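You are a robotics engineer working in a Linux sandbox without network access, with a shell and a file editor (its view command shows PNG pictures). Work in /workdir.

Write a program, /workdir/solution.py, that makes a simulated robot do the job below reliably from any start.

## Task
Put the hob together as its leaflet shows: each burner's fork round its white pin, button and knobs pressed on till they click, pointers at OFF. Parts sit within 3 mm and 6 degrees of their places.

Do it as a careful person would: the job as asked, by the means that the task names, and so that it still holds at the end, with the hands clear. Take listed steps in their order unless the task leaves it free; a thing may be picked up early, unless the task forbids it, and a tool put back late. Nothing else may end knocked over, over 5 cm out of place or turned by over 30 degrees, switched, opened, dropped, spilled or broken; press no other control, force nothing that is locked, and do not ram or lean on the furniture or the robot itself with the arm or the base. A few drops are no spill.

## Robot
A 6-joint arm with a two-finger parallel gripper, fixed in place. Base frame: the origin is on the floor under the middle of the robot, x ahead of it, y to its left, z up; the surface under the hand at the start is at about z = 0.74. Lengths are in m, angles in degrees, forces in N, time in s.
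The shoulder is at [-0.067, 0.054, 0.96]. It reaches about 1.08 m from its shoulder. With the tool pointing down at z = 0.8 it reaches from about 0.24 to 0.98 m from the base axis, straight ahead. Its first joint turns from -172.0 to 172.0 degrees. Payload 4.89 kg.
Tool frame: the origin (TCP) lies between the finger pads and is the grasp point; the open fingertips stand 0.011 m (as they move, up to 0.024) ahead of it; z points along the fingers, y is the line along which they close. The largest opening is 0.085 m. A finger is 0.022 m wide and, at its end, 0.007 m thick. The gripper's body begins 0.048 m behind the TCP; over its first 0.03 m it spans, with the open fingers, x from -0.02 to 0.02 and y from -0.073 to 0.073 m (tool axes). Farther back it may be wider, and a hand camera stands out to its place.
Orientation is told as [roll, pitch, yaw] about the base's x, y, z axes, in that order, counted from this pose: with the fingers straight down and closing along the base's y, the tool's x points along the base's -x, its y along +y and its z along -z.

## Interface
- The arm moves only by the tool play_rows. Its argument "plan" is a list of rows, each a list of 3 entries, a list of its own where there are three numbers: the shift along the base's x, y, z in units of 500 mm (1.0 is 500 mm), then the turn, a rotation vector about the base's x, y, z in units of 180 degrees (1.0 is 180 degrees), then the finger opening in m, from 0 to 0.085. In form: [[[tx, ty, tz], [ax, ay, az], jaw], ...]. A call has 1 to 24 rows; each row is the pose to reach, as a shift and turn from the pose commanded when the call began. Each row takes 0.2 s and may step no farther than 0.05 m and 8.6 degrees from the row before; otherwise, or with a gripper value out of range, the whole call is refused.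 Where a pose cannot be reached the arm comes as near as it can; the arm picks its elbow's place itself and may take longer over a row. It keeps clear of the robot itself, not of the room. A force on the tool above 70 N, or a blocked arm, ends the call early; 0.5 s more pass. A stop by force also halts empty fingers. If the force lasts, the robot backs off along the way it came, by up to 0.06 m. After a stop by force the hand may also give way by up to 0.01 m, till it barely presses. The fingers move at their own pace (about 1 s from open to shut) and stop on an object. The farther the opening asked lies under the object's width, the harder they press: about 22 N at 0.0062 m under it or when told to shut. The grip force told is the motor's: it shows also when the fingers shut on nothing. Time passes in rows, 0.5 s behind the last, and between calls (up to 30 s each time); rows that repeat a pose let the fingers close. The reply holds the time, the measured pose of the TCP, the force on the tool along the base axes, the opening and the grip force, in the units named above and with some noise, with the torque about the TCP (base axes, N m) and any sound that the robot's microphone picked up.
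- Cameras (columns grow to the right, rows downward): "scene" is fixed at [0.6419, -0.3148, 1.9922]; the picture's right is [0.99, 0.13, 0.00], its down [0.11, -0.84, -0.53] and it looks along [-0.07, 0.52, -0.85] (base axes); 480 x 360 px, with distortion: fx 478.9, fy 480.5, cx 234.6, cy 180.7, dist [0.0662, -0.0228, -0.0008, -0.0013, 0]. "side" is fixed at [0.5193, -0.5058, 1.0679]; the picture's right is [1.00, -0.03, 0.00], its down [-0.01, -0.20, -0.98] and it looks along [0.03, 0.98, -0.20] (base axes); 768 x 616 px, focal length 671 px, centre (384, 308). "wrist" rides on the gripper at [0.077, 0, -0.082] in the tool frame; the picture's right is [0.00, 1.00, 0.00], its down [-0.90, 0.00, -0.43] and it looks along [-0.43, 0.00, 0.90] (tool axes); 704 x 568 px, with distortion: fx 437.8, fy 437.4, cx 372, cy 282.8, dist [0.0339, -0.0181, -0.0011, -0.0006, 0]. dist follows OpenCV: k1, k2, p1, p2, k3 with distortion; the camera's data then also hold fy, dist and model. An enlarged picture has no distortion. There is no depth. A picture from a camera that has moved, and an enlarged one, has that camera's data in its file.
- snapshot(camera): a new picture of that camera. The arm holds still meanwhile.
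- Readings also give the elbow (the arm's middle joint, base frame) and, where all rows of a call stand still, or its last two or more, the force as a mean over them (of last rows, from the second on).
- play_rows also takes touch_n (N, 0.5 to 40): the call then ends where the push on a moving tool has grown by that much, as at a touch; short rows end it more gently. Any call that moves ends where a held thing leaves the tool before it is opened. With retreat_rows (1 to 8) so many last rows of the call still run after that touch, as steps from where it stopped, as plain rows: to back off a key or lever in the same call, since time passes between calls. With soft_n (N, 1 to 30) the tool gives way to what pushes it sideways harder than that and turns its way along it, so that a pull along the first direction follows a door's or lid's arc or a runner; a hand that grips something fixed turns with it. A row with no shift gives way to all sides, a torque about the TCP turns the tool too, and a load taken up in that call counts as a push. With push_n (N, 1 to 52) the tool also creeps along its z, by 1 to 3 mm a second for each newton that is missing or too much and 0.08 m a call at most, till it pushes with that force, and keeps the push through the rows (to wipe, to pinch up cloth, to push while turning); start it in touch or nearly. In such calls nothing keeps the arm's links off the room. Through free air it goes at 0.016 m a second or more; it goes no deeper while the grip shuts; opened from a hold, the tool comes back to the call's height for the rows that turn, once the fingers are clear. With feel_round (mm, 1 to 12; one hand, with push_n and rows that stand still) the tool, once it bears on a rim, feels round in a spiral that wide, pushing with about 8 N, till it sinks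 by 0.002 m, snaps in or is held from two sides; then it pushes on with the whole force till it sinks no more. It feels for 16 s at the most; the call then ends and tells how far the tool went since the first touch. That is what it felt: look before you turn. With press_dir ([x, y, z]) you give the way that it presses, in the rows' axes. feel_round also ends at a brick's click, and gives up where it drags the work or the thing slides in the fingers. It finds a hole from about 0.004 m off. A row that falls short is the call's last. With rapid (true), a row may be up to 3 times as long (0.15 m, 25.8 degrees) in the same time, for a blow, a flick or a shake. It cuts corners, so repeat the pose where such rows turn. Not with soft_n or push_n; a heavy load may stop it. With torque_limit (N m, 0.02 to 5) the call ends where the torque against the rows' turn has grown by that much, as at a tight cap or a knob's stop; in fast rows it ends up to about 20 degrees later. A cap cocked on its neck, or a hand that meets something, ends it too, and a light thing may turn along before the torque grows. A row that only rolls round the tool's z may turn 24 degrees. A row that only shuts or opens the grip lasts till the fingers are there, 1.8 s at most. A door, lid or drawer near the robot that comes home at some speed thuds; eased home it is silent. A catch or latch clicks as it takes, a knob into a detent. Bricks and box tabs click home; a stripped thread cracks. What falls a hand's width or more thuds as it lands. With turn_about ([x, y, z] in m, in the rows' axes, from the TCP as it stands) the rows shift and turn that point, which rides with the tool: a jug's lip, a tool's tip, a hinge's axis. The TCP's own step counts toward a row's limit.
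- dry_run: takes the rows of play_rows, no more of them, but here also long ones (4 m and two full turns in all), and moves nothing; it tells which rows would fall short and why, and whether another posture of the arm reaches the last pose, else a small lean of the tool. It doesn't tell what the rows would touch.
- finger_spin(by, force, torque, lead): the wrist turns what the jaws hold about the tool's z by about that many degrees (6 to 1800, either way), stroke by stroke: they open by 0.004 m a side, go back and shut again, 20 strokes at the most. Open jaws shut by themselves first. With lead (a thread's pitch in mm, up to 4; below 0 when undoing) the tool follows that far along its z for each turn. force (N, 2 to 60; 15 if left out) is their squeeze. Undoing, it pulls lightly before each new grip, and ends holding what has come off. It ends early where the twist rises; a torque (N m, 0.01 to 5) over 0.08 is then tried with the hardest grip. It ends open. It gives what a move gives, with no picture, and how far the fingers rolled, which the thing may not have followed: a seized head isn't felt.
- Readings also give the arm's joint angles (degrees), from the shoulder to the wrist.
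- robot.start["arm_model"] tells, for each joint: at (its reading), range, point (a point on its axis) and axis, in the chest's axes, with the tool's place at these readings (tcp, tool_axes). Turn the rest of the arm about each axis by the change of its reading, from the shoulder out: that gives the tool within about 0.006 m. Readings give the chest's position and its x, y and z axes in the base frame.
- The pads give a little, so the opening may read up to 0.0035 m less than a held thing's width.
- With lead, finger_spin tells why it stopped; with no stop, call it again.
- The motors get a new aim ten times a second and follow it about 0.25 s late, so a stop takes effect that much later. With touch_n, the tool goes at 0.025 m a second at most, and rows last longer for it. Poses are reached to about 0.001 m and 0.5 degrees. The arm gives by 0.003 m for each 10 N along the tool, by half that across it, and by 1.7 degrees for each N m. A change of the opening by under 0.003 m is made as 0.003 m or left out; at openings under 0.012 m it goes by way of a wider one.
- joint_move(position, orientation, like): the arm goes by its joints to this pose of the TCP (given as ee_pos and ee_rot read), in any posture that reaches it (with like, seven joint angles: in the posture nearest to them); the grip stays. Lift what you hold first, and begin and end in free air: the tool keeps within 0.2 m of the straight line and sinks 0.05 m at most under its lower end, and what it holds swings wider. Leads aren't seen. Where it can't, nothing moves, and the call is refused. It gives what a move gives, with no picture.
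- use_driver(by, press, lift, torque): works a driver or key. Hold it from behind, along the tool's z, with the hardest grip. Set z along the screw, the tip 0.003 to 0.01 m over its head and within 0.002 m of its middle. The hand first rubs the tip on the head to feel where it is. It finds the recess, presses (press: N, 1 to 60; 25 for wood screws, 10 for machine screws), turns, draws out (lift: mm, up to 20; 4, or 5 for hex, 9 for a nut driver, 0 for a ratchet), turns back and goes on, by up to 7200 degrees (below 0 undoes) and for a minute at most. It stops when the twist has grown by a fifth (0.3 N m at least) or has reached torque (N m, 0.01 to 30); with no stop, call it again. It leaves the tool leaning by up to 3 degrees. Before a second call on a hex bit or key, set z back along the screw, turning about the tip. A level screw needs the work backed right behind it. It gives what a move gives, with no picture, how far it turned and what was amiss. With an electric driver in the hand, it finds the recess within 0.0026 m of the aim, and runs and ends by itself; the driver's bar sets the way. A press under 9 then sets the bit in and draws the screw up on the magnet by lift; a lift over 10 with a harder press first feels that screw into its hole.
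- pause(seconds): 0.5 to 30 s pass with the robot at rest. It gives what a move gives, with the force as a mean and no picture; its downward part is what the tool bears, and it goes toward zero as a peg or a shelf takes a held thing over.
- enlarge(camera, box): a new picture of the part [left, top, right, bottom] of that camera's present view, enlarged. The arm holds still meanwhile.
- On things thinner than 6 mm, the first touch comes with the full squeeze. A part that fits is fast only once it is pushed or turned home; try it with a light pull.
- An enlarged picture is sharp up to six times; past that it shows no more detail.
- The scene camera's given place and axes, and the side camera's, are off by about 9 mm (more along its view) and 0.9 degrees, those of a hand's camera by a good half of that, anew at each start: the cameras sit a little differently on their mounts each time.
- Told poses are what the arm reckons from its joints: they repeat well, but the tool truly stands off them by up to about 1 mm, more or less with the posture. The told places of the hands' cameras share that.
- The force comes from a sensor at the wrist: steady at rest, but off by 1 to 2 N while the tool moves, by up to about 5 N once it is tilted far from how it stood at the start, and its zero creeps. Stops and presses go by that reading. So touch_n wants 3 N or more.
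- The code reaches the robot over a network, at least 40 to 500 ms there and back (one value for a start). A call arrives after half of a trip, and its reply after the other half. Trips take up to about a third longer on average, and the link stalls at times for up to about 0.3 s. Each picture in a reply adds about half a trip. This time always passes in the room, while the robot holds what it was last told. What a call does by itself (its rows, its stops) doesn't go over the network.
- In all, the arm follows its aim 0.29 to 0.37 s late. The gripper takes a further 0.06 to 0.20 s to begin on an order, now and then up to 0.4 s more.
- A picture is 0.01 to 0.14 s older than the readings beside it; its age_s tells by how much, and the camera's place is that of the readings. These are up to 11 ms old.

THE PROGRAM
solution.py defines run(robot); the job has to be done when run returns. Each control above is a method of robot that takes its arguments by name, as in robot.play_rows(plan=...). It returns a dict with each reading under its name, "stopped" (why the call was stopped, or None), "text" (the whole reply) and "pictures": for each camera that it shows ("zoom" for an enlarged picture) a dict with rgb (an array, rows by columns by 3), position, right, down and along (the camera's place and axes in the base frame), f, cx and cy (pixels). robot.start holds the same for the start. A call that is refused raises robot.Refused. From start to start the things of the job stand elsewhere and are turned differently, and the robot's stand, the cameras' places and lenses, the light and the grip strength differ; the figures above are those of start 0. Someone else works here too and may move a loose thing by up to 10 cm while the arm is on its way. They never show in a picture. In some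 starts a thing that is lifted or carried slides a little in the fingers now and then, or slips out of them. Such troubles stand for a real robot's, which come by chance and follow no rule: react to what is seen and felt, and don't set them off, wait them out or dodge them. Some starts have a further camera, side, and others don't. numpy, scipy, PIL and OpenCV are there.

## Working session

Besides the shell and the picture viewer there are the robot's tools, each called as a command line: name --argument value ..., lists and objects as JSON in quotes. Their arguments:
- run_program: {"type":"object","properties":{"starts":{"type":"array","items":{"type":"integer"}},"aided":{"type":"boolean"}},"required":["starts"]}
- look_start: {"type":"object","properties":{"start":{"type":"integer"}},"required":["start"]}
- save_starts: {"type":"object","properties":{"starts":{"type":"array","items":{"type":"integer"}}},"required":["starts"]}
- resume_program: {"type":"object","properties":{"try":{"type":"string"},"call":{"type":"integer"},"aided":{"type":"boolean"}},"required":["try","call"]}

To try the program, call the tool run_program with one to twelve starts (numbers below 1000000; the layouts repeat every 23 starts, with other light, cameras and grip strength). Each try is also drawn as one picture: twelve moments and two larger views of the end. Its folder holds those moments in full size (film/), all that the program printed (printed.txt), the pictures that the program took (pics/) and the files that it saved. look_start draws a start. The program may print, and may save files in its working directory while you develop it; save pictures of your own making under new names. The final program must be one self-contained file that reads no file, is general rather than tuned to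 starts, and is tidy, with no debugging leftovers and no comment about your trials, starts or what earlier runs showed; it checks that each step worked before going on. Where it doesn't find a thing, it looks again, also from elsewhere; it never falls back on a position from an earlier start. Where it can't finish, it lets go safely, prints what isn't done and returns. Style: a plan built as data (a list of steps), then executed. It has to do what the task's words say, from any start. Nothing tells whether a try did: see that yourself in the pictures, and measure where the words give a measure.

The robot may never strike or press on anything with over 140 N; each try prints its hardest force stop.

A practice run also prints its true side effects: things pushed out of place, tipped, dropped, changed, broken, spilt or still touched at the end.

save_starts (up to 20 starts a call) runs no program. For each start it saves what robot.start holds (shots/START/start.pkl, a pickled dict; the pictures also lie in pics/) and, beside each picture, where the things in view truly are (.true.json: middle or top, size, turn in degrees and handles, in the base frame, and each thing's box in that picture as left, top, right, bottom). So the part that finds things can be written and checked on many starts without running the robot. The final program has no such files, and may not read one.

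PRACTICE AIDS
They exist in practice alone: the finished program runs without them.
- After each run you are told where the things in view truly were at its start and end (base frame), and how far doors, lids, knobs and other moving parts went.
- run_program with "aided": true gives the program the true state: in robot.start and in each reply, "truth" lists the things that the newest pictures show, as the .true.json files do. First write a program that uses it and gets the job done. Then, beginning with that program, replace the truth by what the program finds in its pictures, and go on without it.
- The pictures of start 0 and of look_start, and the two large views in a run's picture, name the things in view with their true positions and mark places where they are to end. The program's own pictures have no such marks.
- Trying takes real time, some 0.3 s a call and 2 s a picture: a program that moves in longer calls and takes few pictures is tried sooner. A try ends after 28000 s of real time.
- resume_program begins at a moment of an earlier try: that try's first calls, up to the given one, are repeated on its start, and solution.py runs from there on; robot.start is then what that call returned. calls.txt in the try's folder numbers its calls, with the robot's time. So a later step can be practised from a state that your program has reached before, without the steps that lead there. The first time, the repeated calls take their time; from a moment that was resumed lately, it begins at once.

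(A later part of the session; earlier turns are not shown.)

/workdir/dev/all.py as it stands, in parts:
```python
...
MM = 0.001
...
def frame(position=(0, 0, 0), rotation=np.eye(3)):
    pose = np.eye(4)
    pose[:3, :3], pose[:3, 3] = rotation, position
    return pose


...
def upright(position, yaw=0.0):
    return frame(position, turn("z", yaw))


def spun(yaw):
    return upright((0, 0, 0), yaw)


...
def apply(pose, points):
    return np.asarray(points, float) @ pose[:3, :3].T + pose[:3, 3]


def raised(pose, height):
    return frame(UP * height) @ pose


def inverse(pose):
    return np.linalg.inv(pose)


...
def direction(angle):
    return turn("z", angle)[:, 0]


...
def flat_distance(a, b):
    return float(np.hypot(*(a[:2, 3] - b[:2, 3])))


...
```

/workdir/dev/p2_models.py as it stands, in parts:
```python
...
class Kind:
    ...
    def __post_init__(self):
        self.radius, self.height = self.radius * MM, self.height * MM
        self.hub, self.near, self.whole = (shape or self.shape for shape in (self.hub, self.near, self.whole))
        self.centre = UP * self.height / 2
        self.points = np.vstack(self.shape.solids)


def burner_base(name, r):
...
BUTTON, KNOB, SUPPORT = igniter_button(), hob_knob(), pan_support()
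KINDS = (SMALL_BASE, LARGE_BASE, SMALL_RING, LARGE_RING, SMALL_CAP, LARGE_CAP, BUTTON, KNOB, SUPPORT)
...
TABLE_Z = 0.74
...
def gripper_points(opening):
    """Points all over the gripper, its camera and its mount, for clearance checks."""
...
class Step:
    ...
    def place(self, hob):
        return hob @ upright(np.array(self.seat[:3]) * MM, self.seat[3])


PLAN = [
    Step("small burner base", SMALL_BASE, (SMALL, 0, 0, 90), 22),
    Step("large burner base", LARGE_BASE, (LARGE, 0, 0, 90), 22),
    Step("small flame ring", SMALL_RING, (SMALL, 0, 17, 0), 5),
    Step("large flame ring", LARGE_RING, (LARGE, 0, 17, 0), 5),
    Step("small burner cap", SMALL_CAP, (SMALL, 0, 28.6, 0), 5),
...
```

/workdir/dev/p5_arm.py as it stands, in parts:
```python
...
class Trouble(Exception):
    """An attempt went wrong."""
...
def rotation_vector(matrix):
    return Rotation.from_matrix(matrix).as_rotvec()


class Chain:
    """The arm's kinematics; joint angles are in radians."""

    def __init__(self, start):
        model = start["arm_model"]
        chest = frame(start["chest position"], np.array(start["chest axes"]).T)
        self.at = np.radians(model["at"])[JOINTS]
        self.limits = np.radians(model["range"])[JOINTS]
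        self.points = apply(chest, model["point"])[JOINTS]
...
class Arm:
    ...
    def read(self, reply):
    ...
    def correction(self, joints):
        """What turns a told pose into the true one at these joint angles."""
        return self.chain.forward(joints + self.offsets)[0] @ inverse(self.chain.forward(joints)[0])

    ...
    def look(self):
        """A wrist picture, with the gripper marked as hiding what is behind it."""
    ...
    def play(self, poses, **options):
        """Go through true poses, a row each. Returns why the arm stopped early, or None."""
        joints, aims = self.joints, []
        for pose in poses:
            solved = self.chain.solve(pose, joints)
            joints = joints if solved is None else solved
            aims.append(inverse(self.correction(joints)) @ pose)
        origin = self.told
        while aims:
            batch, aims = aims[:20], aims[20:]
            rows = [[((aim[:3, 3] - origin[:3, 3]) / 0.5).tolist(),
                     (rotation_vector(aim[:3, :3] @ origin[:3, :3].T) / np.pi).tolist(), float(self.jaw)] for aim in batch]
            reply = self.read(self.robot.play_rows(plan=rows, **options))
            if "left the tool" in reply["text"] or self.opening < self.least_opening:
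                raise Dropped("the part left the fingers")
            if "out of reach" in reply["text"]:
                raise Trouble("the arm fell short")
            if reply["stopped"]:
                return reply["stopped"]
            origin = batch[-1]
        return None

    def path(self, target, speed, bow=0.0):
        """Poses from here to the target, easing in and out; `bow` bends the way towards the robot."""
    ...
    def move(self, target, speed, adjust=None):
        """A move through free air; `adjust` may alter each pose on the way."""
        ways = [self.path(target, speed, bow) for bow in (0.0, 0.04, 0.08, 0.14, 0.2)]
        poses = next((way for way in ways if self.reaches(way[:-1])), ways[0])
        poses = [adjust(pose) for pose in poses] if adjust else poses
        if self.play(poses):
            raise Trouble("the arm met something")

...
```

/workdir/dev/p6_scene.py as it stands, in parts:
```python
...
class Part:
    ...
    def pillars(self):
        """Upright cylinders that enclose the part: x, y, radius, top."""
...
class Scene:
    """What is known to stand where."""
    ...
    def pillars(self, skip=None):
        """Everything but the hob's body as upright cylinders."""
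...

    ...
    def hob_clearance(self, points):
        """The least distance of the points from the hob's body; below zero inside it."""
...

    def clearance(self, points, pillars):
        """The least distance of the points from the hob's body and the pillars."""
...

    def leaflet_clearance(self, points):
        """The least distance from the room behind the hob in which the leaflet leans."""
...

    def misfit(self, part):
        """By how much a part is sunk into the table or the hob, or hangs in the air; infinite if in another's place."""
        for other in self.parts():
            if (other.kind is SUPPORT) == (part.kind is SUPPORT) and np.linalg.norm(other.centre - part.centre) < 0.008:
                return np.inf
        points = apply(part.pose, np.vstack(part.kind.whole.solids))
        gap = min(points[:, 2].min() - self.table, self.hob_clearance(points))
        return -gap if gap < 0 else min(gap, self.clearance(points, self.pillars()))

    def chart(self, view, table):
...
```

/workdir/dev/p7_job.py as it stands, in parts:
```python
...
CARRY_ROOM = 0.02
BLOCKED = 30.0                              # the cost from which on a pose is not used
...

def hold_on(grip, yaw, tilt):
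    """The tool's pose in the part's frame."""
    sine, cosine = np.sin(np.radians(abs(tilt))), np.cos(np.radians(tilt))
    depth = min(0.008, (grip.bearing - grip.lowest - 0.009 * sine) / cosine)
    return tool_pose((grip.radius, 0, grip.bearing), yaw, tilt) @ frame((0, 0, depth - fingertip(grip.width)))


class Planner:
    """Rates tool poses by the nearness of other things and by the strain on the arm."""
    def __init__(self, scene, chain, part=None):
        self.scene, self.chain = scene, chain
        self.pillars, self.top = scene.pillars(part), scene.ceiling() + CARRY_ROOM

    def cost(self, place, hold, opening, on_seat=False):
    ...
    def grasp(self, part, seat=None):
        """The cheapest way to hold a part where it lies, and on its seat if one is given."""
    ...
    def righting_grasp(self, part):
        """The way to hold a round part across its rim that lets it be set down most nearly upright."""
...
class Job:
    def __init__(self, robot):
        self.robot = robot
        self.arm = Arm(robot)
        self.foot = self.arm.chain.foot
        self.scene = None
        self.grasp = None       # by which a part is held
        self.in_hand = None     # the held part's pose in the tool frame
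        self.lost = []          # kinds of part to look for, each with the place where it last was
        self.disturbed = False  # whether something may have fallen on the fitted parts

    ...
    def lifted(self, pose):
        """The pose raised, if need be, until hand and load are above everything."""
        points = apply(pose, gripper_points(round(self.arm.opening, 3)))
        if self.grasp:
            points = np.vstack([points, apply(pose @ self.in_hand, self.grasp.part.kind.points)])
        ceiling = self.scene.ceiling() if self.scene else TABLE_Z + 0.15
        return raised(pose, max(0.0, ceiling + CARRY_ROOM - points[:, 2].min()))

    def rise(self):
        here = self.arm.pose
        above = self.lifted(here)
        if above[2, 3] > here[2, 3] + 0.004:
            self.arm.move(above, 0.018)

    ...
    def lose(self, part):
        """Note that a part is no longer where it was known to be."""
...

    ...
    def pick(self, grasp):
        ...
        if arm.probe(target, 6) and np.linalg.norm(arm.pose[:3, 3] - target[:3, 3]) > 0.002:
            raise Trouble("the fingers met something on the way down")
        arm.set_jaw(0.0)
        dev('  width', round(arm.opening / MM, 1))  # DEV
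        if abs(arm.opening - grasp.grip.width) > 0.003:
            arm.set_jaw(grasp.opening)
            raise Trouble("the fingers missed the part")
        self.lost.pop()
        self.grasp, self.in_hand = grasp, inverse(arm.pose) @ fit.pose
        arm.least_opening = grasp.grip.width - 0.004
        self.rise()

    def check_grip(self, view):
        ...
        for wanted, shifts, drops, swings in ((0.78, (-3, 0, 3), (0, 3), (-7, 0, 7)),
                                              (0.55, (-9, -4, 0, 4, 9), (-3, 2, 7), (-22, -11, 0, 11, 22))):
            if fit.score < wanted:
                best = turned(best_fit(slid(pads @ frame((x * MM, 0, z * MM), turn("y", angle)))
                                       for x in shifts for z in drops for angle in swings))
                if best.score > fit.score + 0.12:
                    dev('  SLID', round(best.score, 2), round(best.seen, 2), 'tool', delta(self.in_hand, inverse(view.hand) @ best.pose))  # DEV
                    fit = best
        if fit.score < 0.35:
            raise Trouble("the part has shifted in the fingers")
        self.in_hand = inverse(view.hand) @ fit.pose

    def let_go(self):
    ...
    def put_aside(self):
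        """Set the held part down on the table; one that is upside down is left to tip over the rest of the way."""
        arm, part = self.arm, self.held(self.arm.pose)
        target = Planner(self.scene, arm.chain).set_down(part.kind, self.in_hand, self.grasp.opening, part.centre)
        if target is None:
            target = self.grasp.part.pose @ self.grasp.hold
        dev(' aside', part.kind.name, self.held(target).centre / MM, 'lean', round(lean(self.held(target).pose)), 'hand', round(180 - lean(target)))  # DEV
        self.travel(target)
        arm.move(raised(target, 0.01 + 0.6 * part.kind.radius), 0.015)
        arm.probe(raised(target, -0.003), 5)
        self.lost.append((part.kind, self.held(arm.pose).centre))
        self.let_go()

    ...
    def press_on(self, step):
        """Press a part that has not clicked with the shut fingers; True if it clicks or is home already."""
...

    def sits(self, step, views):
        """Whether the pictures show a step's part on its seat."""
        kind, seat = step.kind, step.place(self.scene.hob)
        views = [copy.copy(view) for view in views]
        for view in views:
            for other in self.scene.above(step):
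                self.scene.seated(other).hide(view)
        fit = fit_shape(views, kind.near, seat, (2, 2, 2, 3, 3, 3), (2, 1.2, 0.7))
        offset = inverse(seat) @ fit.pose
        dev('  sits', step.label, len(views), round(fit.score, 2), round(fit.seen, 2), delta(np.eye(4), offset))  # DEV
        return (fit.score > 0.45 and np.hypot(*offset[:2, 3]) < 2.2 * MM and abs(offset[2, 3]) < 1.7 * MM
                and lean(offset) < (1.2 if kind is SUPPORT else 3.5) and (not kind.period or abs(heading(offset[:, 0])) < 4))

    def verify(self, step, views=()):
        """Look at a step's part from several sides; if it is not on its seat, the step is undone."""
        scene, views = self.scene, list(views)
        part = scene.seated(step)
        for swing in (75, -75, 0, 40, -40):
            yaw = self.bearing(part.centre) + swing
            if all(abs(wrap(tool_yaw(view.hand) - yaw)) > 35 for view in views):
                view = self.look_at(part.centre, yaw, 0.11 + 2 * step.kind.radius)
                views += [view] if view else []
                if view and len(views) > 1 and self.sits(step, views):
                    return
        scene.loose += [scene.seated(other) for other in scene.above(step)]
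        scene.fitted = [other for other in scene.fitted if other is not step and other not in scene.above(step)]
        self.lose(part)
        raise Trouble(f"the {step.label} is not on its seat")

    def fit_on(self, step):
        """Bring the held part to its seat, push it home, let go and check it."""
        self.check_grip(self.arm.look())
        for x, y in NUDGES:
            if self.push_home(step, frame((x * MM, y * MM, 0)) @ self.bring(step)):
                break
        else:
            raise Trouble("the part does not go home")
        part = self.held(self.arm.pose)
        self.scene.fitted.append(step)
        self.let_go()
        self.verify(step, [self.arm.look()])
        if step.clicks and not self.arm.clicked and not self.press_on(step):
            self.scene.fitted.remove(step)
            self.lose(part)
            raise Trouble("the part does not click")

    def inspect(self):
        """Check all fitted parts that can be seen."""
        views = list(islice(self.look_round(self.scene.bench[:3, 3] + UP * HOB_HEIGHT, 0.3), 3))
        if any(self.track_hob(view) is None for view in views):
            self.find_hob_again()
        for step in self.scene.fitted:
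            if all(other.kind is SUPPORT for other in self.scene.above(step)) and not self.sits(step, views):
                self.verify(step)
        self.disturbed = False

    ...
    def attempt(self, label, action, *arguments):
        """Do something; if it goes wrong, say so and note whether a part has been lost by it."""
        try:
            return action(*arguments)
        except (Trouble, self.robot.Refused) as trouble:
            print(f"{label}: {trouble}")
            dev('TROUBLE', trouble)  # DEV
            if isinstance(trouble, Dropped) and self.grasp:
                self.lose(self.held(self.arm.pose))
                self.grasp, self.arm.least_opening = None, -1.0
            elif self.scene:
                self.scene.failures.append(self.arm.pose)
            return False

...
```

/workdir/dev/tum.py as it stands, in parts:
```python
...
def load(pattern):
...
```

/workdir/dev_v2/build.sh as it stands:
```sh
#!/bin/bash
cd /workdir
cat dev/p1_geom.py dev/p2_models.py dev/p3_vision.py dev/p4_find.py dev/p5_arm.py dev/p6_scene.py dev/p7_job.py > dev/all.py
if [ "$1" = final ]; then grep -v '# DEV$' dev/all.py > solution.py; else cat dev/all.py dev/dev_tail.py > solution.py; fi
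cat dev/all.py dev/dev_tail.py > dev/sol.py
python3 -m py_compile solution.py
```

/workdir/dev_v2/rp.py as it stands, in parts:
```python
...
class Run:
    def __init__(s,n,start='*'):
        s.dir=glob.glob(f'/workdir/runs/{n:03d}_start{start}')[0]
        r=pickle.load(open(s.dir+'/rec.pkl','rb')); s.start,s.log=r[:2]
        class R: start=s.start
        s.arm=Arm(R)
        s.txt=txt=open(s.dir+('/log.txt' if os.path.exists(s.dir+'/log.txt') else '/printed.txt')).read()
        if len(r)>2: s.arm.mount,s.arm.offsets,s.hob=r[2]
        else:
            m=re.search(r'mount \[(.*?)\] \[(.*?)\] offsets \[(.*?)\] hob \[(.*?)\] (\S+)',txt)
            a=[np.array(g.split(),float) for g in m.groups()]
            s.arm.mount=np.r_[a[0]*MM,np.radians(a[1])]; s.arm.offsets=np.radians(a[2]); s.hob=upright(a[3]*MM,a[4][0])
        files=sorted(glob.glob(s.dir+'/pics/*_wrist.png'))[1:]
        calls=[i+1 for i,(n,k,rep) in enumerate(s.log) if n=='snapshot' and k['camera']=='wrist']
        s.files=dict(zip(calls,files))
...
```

```bash
cd /workdir; grep -E -A7 "FAULT" runs/019_start9/log.txt | cut -c1-150 | head -80;  grep -E -A9 "FAULT no click" runs/019_start10/log.txt | cut -c1-150; grep -B8 awkw runs/019_start10/log.txt | cut -c1-150
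```

```text
[38] FAULT aim
[40]   push 5 d(-0.2 0.1 9.1 | 0.2 -0.2 0.3) [-0.4  0.4  1.1] False
[41]   push 12 d(-0.2 0.1 9.1 | 0.3 -0.4 0.3) [-0.7 -0.1  1.2] False
[44]   grip 0.9 0.79 d(-0.1 0.0 -0.1 | 0.1 0.1 0.2)
[44]   hob 1.0 0.42 d(-0.2 0.1 0.3 | 0.0 0.0 0.0)
[46]   grip 0.94 0.79 d(0.1 0.2 -0.0 | 0.3 -0.2 -0.2)
[48]   push 5 d(0.1 -0.0 -0.3 | 0.1 -0.2 -0.3) [ 0.  -0.2  0.5] False
[53]   sits small burner base 2 0.73 1.0 d(-0.2 -0.8 0.4 | -1.0 0.0 0.4)
--
[67] FAULT askew
[74]   sits large burner base 2 0.2 1.0 d(0.3 0.2 0.3 | -0.1 -1.2 0.5)
[77]   sits large burner base 3 0.21 1.0 d(0.3 0.2 0.4 | 0.9 -0.8 1.8)
[77] TROUBLE the large burner base is not on its seat
[77] large burner base
[86]   examine large burner base 0.55 [(546, 0.92, 19, [491.0, 647.0, 816.0]), (279, 0.71, 161, [489.0, 645.0, 825.0]), (11, 0.51, 25, [492.0, 646.0, 
[86] large burner base
[86]  pick large burner base [494.03 649.75 806.32] lean 19 yaw 41 tilt 0 open 0.07 cost 0.27
--
[159] FAULT hob shifted
[160]   grip 0.92 0.73 d(-0.1 0.6 -0.2 | 0.0 0.1 0.1)
[162]   grip 0.86 0.73 d(0.1 0.0 -0.1 | -0.0 -0.0 0.0)
[162]   hob 0.0 0.4 d(0.2 0.0 -0.0 | 0.0 0.0 0.0)
[164] sight 0.56 0.08 0.94
[166] sight 0.66 0.59 0.98
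[173] hob again d(14.5 62.4 -0.0 | 0.0 0.0 -9.0)
[175]   grip 0.94 0.73 d(-0.0 -0.0 0.0 | -0.0 -0.0 0.1)
--
[210] FAULT askew
[217]   sits small burner cap 2 0.77 1.0 d(-0.2 -1.0 0.2 | -0.5 0.6 0.2)
[217] large burner cap
[217]  pick large burner cap [502.78 441.43 740.76] lean 0 yaw 36 tilt 0 open 0.07 cost 0.02
[219]   seen d(-0.2 -0.6 -0.3 | -0.0 -0.0 0.0)
[221]   close 0.91 1.0 d(0.1 0.0 0.5 | 0.1 -0.1 -0.3)
[223]   width 57.5
[225]   grip 0.98 0.72 d(-0.5 0.6 -0.0 | 0.0 0.1 -0.1)
--
[248] FAULT no click
[255]   sits igniter button 2 0.89 1.0 d(-0.2 0.5 1.1 | 1.5 0.1 0.7)
[258]     ! 424.0 snap stopped in row 7: the force on the tool changed by [0.3357, 0.6391, 0.837] 0.0
[258]   press 10 0.2 True
[259] left knob
[259]  pick knob [107.64 699.34 740.97] lean 0 yaw -34 tilt 0 open 0.0247 cost 0.71
[261]   seen d(-0.1 0.6 -0.2 | 0.1 0.1 -1.2)
[263]   close 0.89 0.9 d(0.1 0.4 0.0 | 0.1 0.2 0.3)
--
[271] FAULT aim
[273]   push 5 d(-0.4 0.2 9.9 | -0.3 0.3 -0.3) [ 0.1 -0.1  0.5] False
[274]   push 12 d(-0.3 0.2 10.0 | -0.3 -0.2 0.2) [-0.1  0.1  0.4] False
[277]   grip 0.92 0.56 d(0.0 -0.0 0.0 | -0.0 -0.0 -0.0)
[277]   hob 1.0 0.19 d(0.1 0.0 0.1 | -0.0 -0.0 0.0)
[279]   grip 0.94 0.56 d(-0.0 0.0 -0.1 | -0.0 0.2 0.0)
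[281]   push 5 d(-0.5 -0.2 7.5 | -0.3 -0.1 0.2) [-0.3  0.2 -0.3] False
[282]   push 12 d(-0.6 -0.2 1.5 | 0.1 0.1 -0.3) [-0.2 -0.5  0.8] False
--
[301] FAULT no click
[308]   sits right knob 2 0.9 1.0 d(0.7 -0.7 0.8 | -0.7 -0.7 0.8)
[311]   press 10 0.6 False
[312]     ! 507.4 snap stopped in row 5: the force on the tool changed by [0.39, 0.5693, 0.847] 0.0
[312]   press 20 -0.7 True
[313] pan support of the small burner
[313]  pick pan support [184.36 983.58 740.8 ] lean 0 yaw 53 tilt 21 open 0.0176 cost 1.6
[315]   seen d(-0.5 -0.0 -0.4 | 0.0 0.1 -5.9)
--
[325] FAULT aim
[327]   push 5 d(-0.1 0.1 5.1 | 0.3 -0.2 0.3) [-0.4  0.7 -3.2] False
[328]   push 12 d(-0.0 0.5 5.3 | 0.4 -0.2 0.0) [-0.1  0.6 -2.8] False
[331]   grip 0.74 0.59 d(-0.1 -0.2 -0.2 | -0.1 0.1 0.0)
[331]   hob 1.0 0.31 d(-0.2 -0.2 -0.2 | 0.0 0.0 0.0)
[333]   grip 0.73 0.59 d(0.0 -0.0 0.0 | -0.1 -0.0 -0.1)
[333] FAULT aim
[335]   push 5 d(0.3 0.7 4.9 | 0.2 -0.1 -0.1) [-0.6  0.3 -2.9] False
[336]   push 12 d(0.3 1.1 5.2 | 0.4 -0.0 -0.1) [-0.9  0.7 -2.3] False
[339]   grip 0.72 0.58 d(-0.1 -0.3 -0.3 | -0.3 0.2 0.0)
[339]   hob 1.0 0.31 d(-0.0 -0.2 -0.3 | 0.0 0.0 0.0)
[341]   grip 0.74 0.59 d(0.0 -0.0 0.1 | -0.1 -0.0 -0.1)
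[341] FAULT aim
[343]   push 5 d(0.3 1.9 5.0 | 0.3 0.1 -0.1) [-0.4  0.6 -2.9] False
[344]   push 12 d(-0.5 1.1 5.2 | 0.4 0.0 -0.1) [-0.1  0.3 -2.8] False
[347]   grip 0.76 0.58 d(0.0 -0.2 -0.2 | -0.1 -0.0 0.0)
[347]   hob 1.0 0.31 d(-0.2 -0.1 -0.1 | 0.0 0.0 0.0)
[361] FAULT no click
[368]   sits igniter button 2 0.82 1.0 d(-0.1 0.2 1.8 | -0.2 0.7 -1.0)
[371]   sits igniter button 3 0.85 1.0 d(0.0 0.3 1.8 | 0.2 0.2 -0.8)
[373]   sits igniter button 4 0.85 1.0 d(0.0 0.3 1.8 | 0.3 0.4 -1.1)
[373] TROUBLE the igniter button is not on its seat
[373] igniter button
[382]   examine igniter button 0.55 [(94, 0.8, 4, [545.0, 569.0, 805.0]), (-20, 0.48, 176, [545.0, 569.0, 803.0]), (-76, 0.31, 20, [573.0, 646.0, 806.
[382] igniter button
[382]  pick igniter button [545.75 569.17 796.47] lean 4 yaw -14 tilt 0 open 0.032 cost 1.76
[384]   seen d(0.0 0.0 0.0 | 0.0 0.0 0.0)
--
[471] FAULT no click
[478]   sits right knob 2 0.83 1.0 d(-0.5 -0.2 0.6 | -0.6 0.5 0.4)
[481]   press 10 1.2 False
[482]     ! 941.7 snap stopped in row 5: the force on the tool changed by [0.6041, 0.5047, 0.8468] 0.0
[482]   press 20 0.1 True
[483] pan support of the small burner
[483]  pick pan support [489.24 940.97 740.6 ] lean 0 yaw -265 tilt 35 open 0.0176 cost 3.92
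[485]   seen d(-0.2 -1.1 0.4 | 0.1 0.1 0.1)
[487]   close 0.85 0.96 d(0.2 0.2 0.3 | 0.1 0.0 0.0)
[489]   width 5.6
[36]   hob 0.99 0.53 d(-0.0 -0.0 0.0 | 0.0 0.0 -0.0)
[38]   grip 0.9 0.83 d(0.0 0.0 -0.1 | -0.1 -0.1 0.1)
[38] FAULT aim
[40]   push 5 d(0.2 0.5 9.3 | -0.0 -0.2 0.2) [-0.3  1.   0.5] False
[41]   push 12 d(-0.4 0.5 8.3 | 0.4 -0.1 0.1) [-0.8  0.5 -0.6] False
[44]   grip 0.37 0.83 d(0.2 0.2 0.1 | 0.1 -0.1 -0.4)
[44]   SLID 0.73 0.84 tool d(-3.3 0.0 -0.1 | 0.1 -11.9 0.2)
[44]   hob 0.99 0.53 d(0.1 0.1 0.0 | 0.0 0.0 -0.0)
[44] TROUBLE the part is held awkwardly
```

```bash
cd /workdir; awk '/^\[640\]/{f=1} f' runs/019_start8/log.txt | cut -c1-190 | head -60; python3 dev/rp.py 19 8 479 517 523 547 617 627
```

```text
[640]   grip 0.71 0.52 d(-0.0 0.1 0.0 | 0.0 0.0 -0.0)
[640]   hob 1.0 0.33 d(0.4 -0.0 0.1 | -0.0 -0.0 -0.0)
[642]   grip 0.7 0.52 d(0.0 0.0 -0.1 | 0.1 0.0 0.0)
[644]   push 5 d(0.6 0.9 0.1 | 0.3 -0.2 0.1) [ 0.  -0.7 -0.9] False
[649]   sits pan support of the large burner 2 0.72 0.91 d(0.6 0.6 0.2 | -0.0 -0.1 0.0)
[649] last check
[656]   hob 0.95 0.4 d(0.3 -0.2 0.3 | -0.0 0.0 -0.0)
[656]   hob 0.97 0.52 d(0.1 -0.0 0.1 | -0.0 -0.0 -0.0)
[656]   hob 0.99 0.47 d(-0.1 -0.2 0.3 | 0.0 0.0 -0.0)
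[656]   sits small burner cap 3 0.1 0.8 d(-0.3 -0.2 -0.4 | -3.6 1.5 -0.0)
[662]   sits small burner cap 2 0.17 0.96 d(-0.1 0.2 1.0 | -0.4 1.4 0.3)
[664]   sits small burner cap 3 0.17 0.96 d(-0.2 0.2 0.9 | 1.2 0.3 0.1)
[664] TROUBLE the small burner cap is not on its seat
[664] small burner cap
[673]   examine small burner cap 0.55 []
[675] survey -0.03 -0.35 missing ['small burner cap']
[677] survey -0.13 0 missing []
[684]   examine small burner cap 0.72 [(-77, 0.37, 5, [455.0, 796.0, 748.0])]
[684]   examine small burner cap 0.55 [(-62, 0.39, 28, [451.0, 790.0, 755.0]), (-197, 0.17, 32, [455.0, 788.0, 751.0]), (-232, 0.1, 19, [452.0, 790.0, 757.0])]
[693]   examine small burner cap 0.55 [(-16, 0.48, 43, [452.0, 787.0, 757.0]), (-34, 0.44, 30, [451.0, 790.0, 754.0]), (-53, 0.41, 12, [455.0, 790.0, 749.0])]
[702]   examine small burner cap 0.72 [(-276, 0.02, 9, [455.0, 798.0, 745.0])]
[702]   examine small burner cap 0.55 [(-148, 0.26, 26, [452.0, 790.0, 756.0]), (-148, 0.27, 26, [452.0, 790.0, 756.0]), (-197, 0.18, 37, [450.0, 791.0, 752.0])]
[709]   examine small burner cap 0.55 []
[718]   examine small burner cap 0.72 [(-301, 0.15, 172, [458.0, 803.0, 747.0])]
[718]   examine small burner cap 0.55 [(-47, 0.42, 34, [454.0, 789.0, 753.0]), (-52, 0.4, 31, [454.0, 789.0, 753.0]), (-66, 0.37, 28, [451.0, 790.0, 755.0])]
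[725]   examine small burner cap 0.55 []
[734]   examine small burner cap 0.55 []
[743]   examine small burner cap 0.55 [(-93, 0.33, 20, [450.0, 792.0, 750.0]), (-98, 0.33, 34, [454.0, 789.0, 752.0]), (-114, 0.28, 36, [454.0, 790.0, 752.0])]
[752]   examine small burner cap 0.55 [(-117, 0.28, 42, [748.0, 600.0, 829.0])]
[761]   examine small burner cap 0.55 []
[770]   examine small burner cap 0.55 [(-158, 0.19, 62, [408.0, 635.0, 813.0]), (-221, 0.15, 70, [407.0, 641.0, 786.0])]
[779]   examine small burner cap 0.55 []
[787]   examine small burner cap 0.55 [(-32, 0.4, 140, [707.0, 1134.0, 758.0]), (-33, 0.4, 39, [709.0, 1139.0, 756.0]), (-97, 0.28, 142, [693.0, 1141.0, 761.0])]
[796]   examine small burner cap 0.55 []
[805]   examine small burner cap 0.72 [(-209, 0.16, 6, [456.0, 788.0, 752.0]), (-239, 0.2, 175, [458.0, 788.0, 749.0])]
[805]   examine small burner cap 0.55 [(-30, 0.47, 30, [451.0, 790.0, 754.0]), (-153, 0.24, 36, [452.0, 792.0, 753.0]), (-189, 0.19, 39, [455.0, 789.0, 752.0])]
[812]   examine small burner cap 0.55 []
[821]   examine small burner cap 0.55 [(-148, 0.2, 87, [737.0, 459.0, 777.0]), (-153, 0.25, 121, [734.0, 498.0, 817.0]), (-157, 0.25, 116, [739.0, 501.0, 818.0])]
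[830]   examine small burner cap 0.55 []
[840]   examine small burner cap 0.55 []
[849]   examine small burner cap 0.55 [(-159, 0.2, 82, [678.0, 399.0, 783.0]), (-271, 0.07, 119, [648.0, 393.0, 814.0])]
[858]   examine small burner cap 0.72 []
[858]   examine small burner cap 0.55 [(-17, 0.46, 30, [451.0, 790.0, 754.0]), (-33, 0.43, 28, [455.0, 789.0, 752.0]), (-146, 0.26, 35, [450.0, 791.0, 752.0])]
[864]   examine small burner cap 0.55 [(-11, 0.46, 31, [603.0, 1244.0, 754.0]), (-12, 0.45, 143, [600.0, 1242.0, 756.0]), (-17, 0.43, 140, [605.0, 1238.0, 758.0])]
[872]   examine small burner cap 0.55 [(-59, 0.36, 139, [1154.0, 684.0, 760.0]), (-76, 0.32, 138, [1149.0, 698.0, 757.0]), (-188, 0.12, 139, [1156.0, 677.0, 762.0])]
[881]   examine small burner cap 0.55 []
[889]   examine small burner cap 0.55 [(-316, 0.05, 91, [336.0, 1205.0, 760.0])]
[899]   examine small burner cap 0.55 [(-200, 0.08, 108, [1047.0, 192.0, 765.0]), (-270, 0.11, 72, [1045.0, 193.0, 764.0])]
[909]   examine small burner cap 0.55 []
[919]   examine small burner cap 0.55 []
[928]   examine small burner cap 0.55 []
[935]   examine small burner cap 0.55 []
[944]   examine small burner cap 0.55 []
```

View /tmp/a.png

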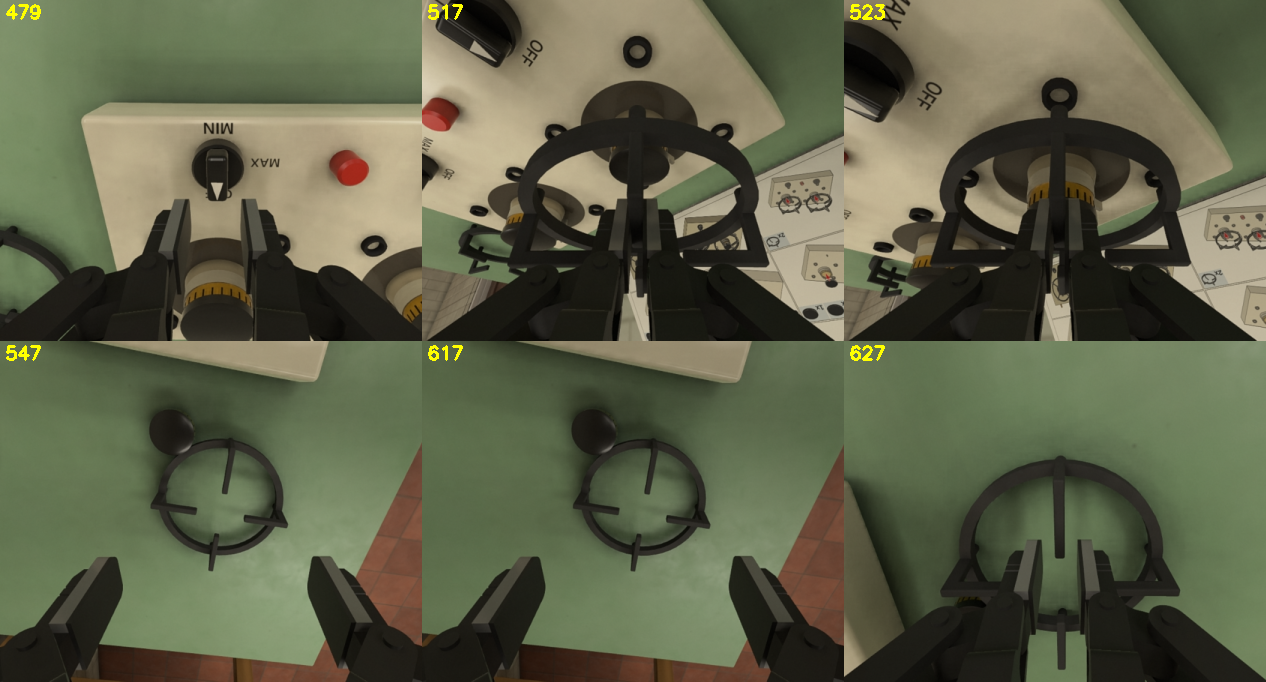

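```bash
cd /workdir; ls runs/019_start8/pics | grep png | head -8 | tr '\n' ' '; ls runs/019_start8/pics | grep -c png; grep -c snapshot runs/019_start8/calls.txt; ls runs/019_start8/pics | grep png | tail -3; for f in runs/01[0-8]_*/log.txt runs/010_*/printed.txt; do awk -v f=$f '/ pick /{k=$3" "$4" "$5; c=$1} /SLID/{print f, k, c, $0}' $f; done | cut -c1-170
```

```text
000_scene.png 000_side.png 000_wrist.png 001_scene.png 003_wrist.png 006_wrist.png 008_wrist.png 011_wrist.png 360
357
993_wrist.png
996_wrist.png
998_wrist.png
runs/011_start13/log.txt knob [439.52 344.69 [184] [194]   SLID 0.98 0.55 tool d(-0.2 -0.0 4.4 | 0.1 2.2 0.1)
runs/011_start9/log.txt large burner base [46] [66]   SLID 0.73 0.87 tool d(-4.7 0.2 -0.1 | 0.0 -15.4 -1.4)
runs/011_start9/log.txt large burner base [76] [88]   SLID 0.81 0.86 tool d(-0.6 0.5 5.1 | -1.2 -0.5 1.5)
runs/012_start14/log.txt small burner base [32] [42]   SLID 0.98 0.86 tool d(-0.9 -0.1 3.3 | 0.4 0.7 2.7)
runs/012_start15/log.txt large flame ring [84] [96]   SLID 0.89 0.73 tool d(-1.2 -0.1 1.3 | 0.3 -1.2 -0.7)
runs/012_start15/log.txt knob [165.86 639.98 [164] [172]   SLID 0.81 0.54 tool d(-0.1 0.4 1.0 | -0.0 2.8 -0.5)
runs/012_start16/log.txt large flame ring [85] [93]   SLID 0.95 0.7 tool d(-0.2 -0.1 5.6 | 0.0 0.3 1.2)
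runs/012_start17/log.txt pan support [846.57 [228] [238]   SLID 0.74 0.62 tool d(18.9 0.1 11.0 | 0.0 22.0 -0.1)
runs/012_start18/log.txt small burner base [110] [118]   SLID 0.52 0.83 tool d(4.4 0.7 0.5 | 0.6 -6.1 -0.6)
runs/012_start23/log.txt small burner base [150] [158]   SLID 0.58 0.84 tool d(0.5 -0.8 2.1 | 0.4 -5.3 0.6)
runs/016_start15/log.txt large burner base [46] [55]   SLID 0.73 0.81 tool d(1.5 -0.1 -3.1 | 6.4 6.3 5.7)
runs/016_start20/log.txt small burner cap [95] [103]   SLID 0.62 0.69 tool d(2.6 0.2 1.8 | -0.1 -9.1 0.9)
runs/016_start20/log.txt large burner cap [116] [124]   SLID 0.69 0.74 tool d(-3.0 -0.2 3.0 | -0.0 -1.9 -0.0)
runs/016_start21/log.txt small burner cap [102] [111]   SLID 0.6 0.65 tool d(6.2 0.5 -6.4 | 0.2 23.2 1.3)
runs/016_start22/log.txt small burner base [26] [34]   SLID 0.68 0.77 tool d(-2.8 -0.4 0.1 | -0.3 8.9 -0.6)
runs/016_start22/log.txt small burner cap [94] [103]   SLID 0.64 0.68 tool d(-2.2 0.7 -2.7 | -0.0 10.6 3.6)
runs/016_start22/log.txt knob [399.37 540.17 [158] [166]   SLID 0.76 0.81 tool d(-1.4 -0.3 2.8 | -1.1 0.8 -1.8)
runs/017_start15/log.txt knob [413.76 346.24 [454] [464]   SLID 0.94 0.59 tool d(-0.2 0.0 5.5 | 0.0 3.7 -0.9)
runs/017_start15/log.txt knob [553.62 284.23 [497] [508]   SLID 1.0 0.56 tool d(-0.1 0.0 2.9 | 0.0 1.4 0.2)
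runs/010_start0/printed.txt   [239]   SLID 0.67 0.53 tool d(2.9 0.1 2.3 | -0.2 3.5 0.0)
runs/010_start0/printed.txt   [258]   SLID 0.64 0.6 tool d(0.8 0.0 0.6 | -0.1 0.9 -0.1)
runs/010_start0/printed.txt   [260]   SLID 0.67 0.6 tool d(0.4 -0.0 0.5 | 0.3 0.8 0.3)
runs/010_start0/printed.txt   [263]   SLID 0.67 0.59 tool d(0.1 -0.1 0.2 | 0.4 0.2 0.2)
runs/010_start1/printed.txt   [153]   SLID 1.0 0.49 tool d(0.5 0.0 -4.2 | -1.0 -0.2 0.4)
runs/010_start11/printed.txt   [154]   SLID 1.0 0.47 tool d(1.1 0.1 -4.3 | -0.9 1.7 0.5)
runs/010_start11/printed.txt   [222]   SLID 0.67 0.55 tool d(0.1 -0.0 0.0 | 0.1 0.2 -0.1)
runs/010_start11/printed.txt   [241]   SLID 0.66 0.62 tool d(0.9 0.1 0.5 | 0.0 0.9 0.1)
runs/010_start11/printed.txt   [243]   SLID 0.63 0.62 tool d(0.3 0.0 0.1 | 0.1 0.6 0.0)
runs/010_start11/printed.txt   [246]   SLID 0.66 0.63 tool d(0.1 -0.1 0.1 | 0.2 0.1 -0.0)
runs/010_start12/printed.txt   [76]   SLID 0.74 0.74 tool d(3.2 0.3 -3.1 | 1.7 1.5 -0.2)
runs/010_start12/printed.txt   [94]   SLID 0.79 0.77 tool d(2.2 0.2 -2.3 | 0.3 1.8 1.3)
runs/010_start12/printed.txt   [153]   SLID 1.0 0.47 tool d(0.8 -0.0 -5.4 | -0.2 0.3 -0.2)
runs/010_start12/printed.txt   [209]   SLID 0.7 0.67 tool d(-0.1 -0.0 0.1 | 0.1 -0.1 -0.0)
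runs/010_start2/printed.txt   [155]   SLID 1.0 0.46 tool d(0.9 0.2 -5.3 | -1.3 -0.2 0.9)
runs/010_start4/printed.txt   [214]   SLID 0.74 0.49 tool d(0.6 0.0 0.4 | 0.0 0.8 0.0)
runs/010_start4/printed.txt   [216]   SLID 0.71 0.49 tool d(0.1 0.1 0.3 | -0.4 0.3 -0.2)
runs/010_start4/printed.txt   [233]   SLID 0.7 0.47 tool d(0.1 -0.0 0.3 | 0.1 0.4 -0.1)
runs/010_start5/printed.txt   [87]   SLID 0.81 0.75 tool d(2.8 -0.0 -2.7 | -0.4 1.3 0.2)
runs/010_start5/printed.txt   [234]   SLID 0.63 0.47 tool d(-0.1 -0.0 0.2 | 0.1 0.0 -0.0)
runs/010_start5/printed.txt   [236]   SLID 0.67 0.47 tool d(0.0 0.1 0.1 | -0.2 0.2 -0.0)
runs/010_start6/printed.txt   [154]   SLID 1.0 0.49 tool d(0.5 -0.0 -4.0 | 0.3 -1.0 0.6)
runs/010_start6/printed.txt   [169]   SLID 0.74 0.53 tool d(0.2 0.4 0.6 | -0.0 2.8 0.2)
runs/010_start6/printed.txt   [192]   SLID 0.72 0.6 tool d(0.4 0.1 0.5 | 0.1 4.2 -0.2)
runs/010_start6/printed.txt   [194]   SLID 0.7 0.61 tool d(0.6 0.0 0.2 | -0.1 4.6 0.1)
runs/010_start6/printed.txt   [199]   SLID 0.75 0.61 tool d(0.6 -0.1 0.2 | 0.5 4.5 -0.4)
runs/010_start7/printed.txt   [160]   SLID 1.0 0.51 tool d(0.7 0.0 -3.2 | -0.3 -0.2 -0.4)
runs/010_start8/printed.txt   [95]   SLID 0.74 0.8 tool d(1.1 0.1 -1.0 | 0.7 0.8 0.5)
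runs/010_start8/printed.txt   [154]   SLID 1.0 0.5 tool d(0.1 0.0 -3.0 | -0.2 -0.1 0.1)
runs/010_start8/printed.txt   [230]   SLID 0.71 0.54 tool d(-0.1 -0.0 -0.0 | 0.1 -0.1 0.1)
runs/010_start9/printed.txt   [96]   SLID 0.81 0.77 tool d(1.9 -0.1 -1.8 | 0.8 0.6 1.5)
```

```bash
cd /workdir; sed -i "s#files=sorted(glob.glob(s.dir+'/pics/\*_wrist.png'))\[1:\]#files=sorted(glob.glob(s.dir+'/pics/*_wrist.png'),key=lambda f:int(f.split('/')[-1].split('_')[0]))[1:]#" dev/rp.py; python3 - <<'E'
p='dev/p2_models.py'; s=open(p).read()
s=s.replace('''        self.points = np.vstack(self.shape.solids)
''','''        self.points = np.vstack(self.shape.solids)
        self.overhang = self.radius + self.grips[0].radius      # how far it reaches out from the fingers
''')
open(p,'w').write(s)

p='dev/p6_scene.py'; s=open(p).read()
s=s.replace('''        return -gap if gap < 0 else min(gap, self.clearance(points, self.pillars()))
''','''        return -gap if gap < 0 else min(gap, self.clearance(points, self.pillars()), 0.003)
''')
s=s.replace('''        """By how much a part is sunk into the table or the hob, or hangs in the air; infinite if in another's place."""
''','''        """How far a part is sunk into the table or the hob; infinite if it is in another part's place.

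        A gap under it counts too, but only a little: it may lie on something that is not known."""
''')
open(p,'w').write(s)

p='dev/p5_arm.py'; s=open(p).read()
s=s.replace('''class Chain:''','''def between(start, end):
    """Poses after `start` up to `end`, no farther apart than a row may step."""
    shift, swing = end[:3, 3] - start[:3, 3], rotation_vector(end[:3, :3] @ start[:3, :3].T)
    count = int(max(np.linalg.norm(shift) / 0.049, np.degrees(np.linalg.norm(swing)) / 8.4)) + 1
    return [frame(start[:3, 3] + shift * share, cv2.Rodrigues(swing * share)[0] @ start[:3, :3])
            for share in np.arange(1, count + 1) / count]


class Chain:''')
s=s.replace('''            aims.append(inverse(self.correction(joints)) @ pose)
''','''            aims += between(aims[-1] if aims else self.told, inverse(self.correction(joints)) @ pose)
''')
open(p,'w').write(s)

p='dev/p7_job.py'; s=open(p).read()
s=s.replace('''def hold_on(''','''def carry_room(kind, droop=0.4):
    """The room to leave under a carried part, which may sag in the fingers by a share of its overhang."""
    return max(CARRY_ROOM, droop * kind.overhang)


def hold_on(''')
s=s.replace('''        self.pillars, self.top = scene.pillars(part), scene.ceiling() + CARRY_ROOM
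''','''        self.pillars, self.top = scene.pillars(part), scene.ceiling() + (carry_room(part.kind) if part else CARRY_ROOM)
''')
s=s.replace('''        self.in_hand = None     # the held part's pose in the tool frame
''','''        self.in_hand = None     # the held part's pose in the tool frame
        self.room = 0.0         # to be left under the held part
''')
old=s[s.index('        points = apply(pose, gripper_points(round('):s.index('    def rise(')]
s=s.replace(old,'''        lowest = apply(pose, gripper_points(round(self.arm.opening, 3)))[:, 2].min() - CARRY_ROOM
        if self.grasp:
            lowest = min(lowest, apply(pose @ self.in_hand, self.grasp.part.kind.points)[:, 2].min() - self.room)
        ceiling = self.scene.ceiling() if self.scene else TABLE_Z + 0.15
        return raised(pose, max(0.0, ceiling - lowest))

''')
s=s.replace('''        self.grasp, self.in_hand = grasp, inverse(arm.pose) @ fit.pose
''','''        self.grasp, self.in_hand, self.room = grasp, inverse(arm.pose) @ fit.pose, carry_room(kind)
''')
s=s.replace('''        if fit.score < 0.35:
            raise Trouble("the part has shifted in the fingers")
''','''        if fit.score < 0.35:
            self.room = carry_room(kind, 0.9)
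            raise Trouble("the part has shifted in the fingers")
''')
s=s.replace("arm.move(raised(target, 0.01 + 0.6 * part.kind.radius), 0.015)","arm.move(raised(target, self.room), 0.015)")
s=s.replace('''    def sits(self, step, views):
        """Whether the pictures show a step's part on its seat."""''','''    def sits(self, step, views, proud=0.0):
        """Whether the pictures show a step's part on its seat, or no more than `proud` above it."""''')
s=s.replace("and abs(offset[2, 3]) < 1.7 * MM\n","and -1.7 * MM < offset[2, 3] < 1.7 * MM + proud\n")
s=s.replace("def verify(self, step, views=()):","def verify(self, step, views=(), proud=0.0):")
s=s.replace("if view and len(views) > 1 and self.sits(step, views):","if view and len(views) > 1 and self.sits(step, views, proud):")
old=s[s.index('        self.verify(step, [self.arm.look()])'):s.index('    def inspect(')]
s=s.replace(old,'''        if step.clicks and not self.arm.clicked:
            self.verify(step, [self.arm.look()], 3 * MM)
            if not self.press_on(step):
                self.scene.fitted.remove(step)
                self.lose(part)
                raise Trouble("the part does not click")
        self.verify(step, [self.arm.look()])

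''')
s=s.replace('''            if isinstance(trouble, Dropped) and self.grasp:
''','''            self.disturbed |= bool(self.grasp and self.scene.fitted)
            if isinstance(trouble, Dropped) and self.grasp:
''')
s=s.replace("except (Trouble, self.robot.Refused) as trouble:","except (Trouble, self.robot.Refused, ValueError) as trouble:")
open(p,'w').write(s)
E
dev/build.sh; cat shots/0/pics/000_scene.true.json | head -c 700; echo; cat > dev/t_block.py <<'E'
import sys; sys.path.insert(0,'/workdir/dev')
from rp import *
KN={k.name:k for k in KINDS}; KN['hob knob']=KNOB
def layout(n):
    st=pickle.load(open(f'/workdir/shots/{n}/start.pkl','rb')); t=json.load(open(f'/workdir/shots/{n}/pics/000_scene.true.json'))
    t=t['things'] if isinstance(t,dict) else t
    h=[x for x in t if x['name']=='tabletop hob'][0]
    hob=upright(np.r_[h['centre'][:2],.795],h['yaw'])@frame((0,0.025,0))
    ch=Chain(st); sc=Scene(ch.foot,hob)
    for x in t:
        if x['name'] in KN:
            k=KN[x['name']]; p=upright(np.r_[x['centre'][:2],.74],x['yaw']+(90 if k.period==360 else 0))
            if 'base' in k.name: p=p@frame((-.007,0,0))
            sc.loose.append(Part(k,p))
    return ch,sc
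if __name__=='__main__':
  rng=np.random.default_rng(int(sys.argv[1]))
  for n in range(int(sys.argv[1]),23,2):
    ch,sc=layout(n); 
    for step in PLAN:
        ps=sorted((p for p in sc.loose if p.kind is step.kind),key=lambda p:flat_distance(p.pose,step.place(sc.hob)))
        if not ps: continue
        part=ps[0]; home=part.pose
        for _ in range(2):
            for _ in range(50):
                part.pose=frame(direction(rng.uniform(0,360))*rng.uniform(.04,.1))@home@spun(rng.uniform(-20,20))
                pts=apply(part.pose,part.kind.points); gap=min(sc.clearance(pts,sc.pillars(part)),sc.leaflet_clearance(pts))
                if gap>.003: break
            pl=Planner(sc,ch,part); g=pl.grasp(part,step.place(sc.hob))
            if g.cost>=BLOCKED:
                a=pl.grasp(part).cost; b=pl.righting_grasp(part).cost if a>=BLOCKED and part.kind is not SUPPORT else a
                print(n,step.label,'gap',round(gap/MM),'hob',round(sc.hob_clearance(pts)/MM),'reach',round(np.hypot(*(part.centre-ch.foot)[:2]),2),'aside',round(a,1),round(b,1),flush=True)
        sc.loose.remove(part); sc.fitted.append(step)
E
(OMP_NUM_THREADS=1 timeout 560 python3 dev/t_block.py 0 & OMP_NUM_THREADS=1 timeout 560 python3 dev/t_block.py 1; wait)
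```

```text
{"time_s": 0.0, "things": [{"name": "tabletop hob", "centre": [0.599, 0.531, 0.783], "size": [0.36, 0.26, 0.086], "yaw": -138.0, "tilt": 0, "foot_top_z": [0.74, 0.826], "box": [193, 98, 335, 212]}, {"name": "small burner base", "centre": [0.6, 0.257, 0.751], "size": [0.046, 0.06, 0.022], "yaw": 79.0, "tilt": 0, "foot_top_z": [0.74, 0.762], "box": [245, 230, 266, 247]}, {"name": "small flame ring", "centre": [0.236, 0.802, 0.748], "size": [0.044, 0.044, 0.016], "yaw": -166.0, "tilt": 0, "foot_top_z": [0.74, 0.756], "box": [162, 77, 175, 89]}, {"name": "small burner cap", "centre": [0.333, 0.567, 0.747], "size": [0.046, 0.046, 0.014], "yaw": -163.0, "tilt": 0, "foot_top_z": [0.74, 0.753], "box
1 large burner base gap 13 hob 16 reach 0.77 aside 34.3 2.9
12 pan support of the large burner gap 5 hob 147 reach 1.11 aside inf inf
7 small burner base gap 4 hob 4 reach 0.71 aside 34.0 35.8
7 small flame ring gap 68 hob 252 reach 1.0 aside inf 0.6
20 large burner base gap 165 hob 323 reach 1.01 aside inf 1.9
22 pan support of the small burner gap 27 hob 133 reach 1.11 aside inf inf
```

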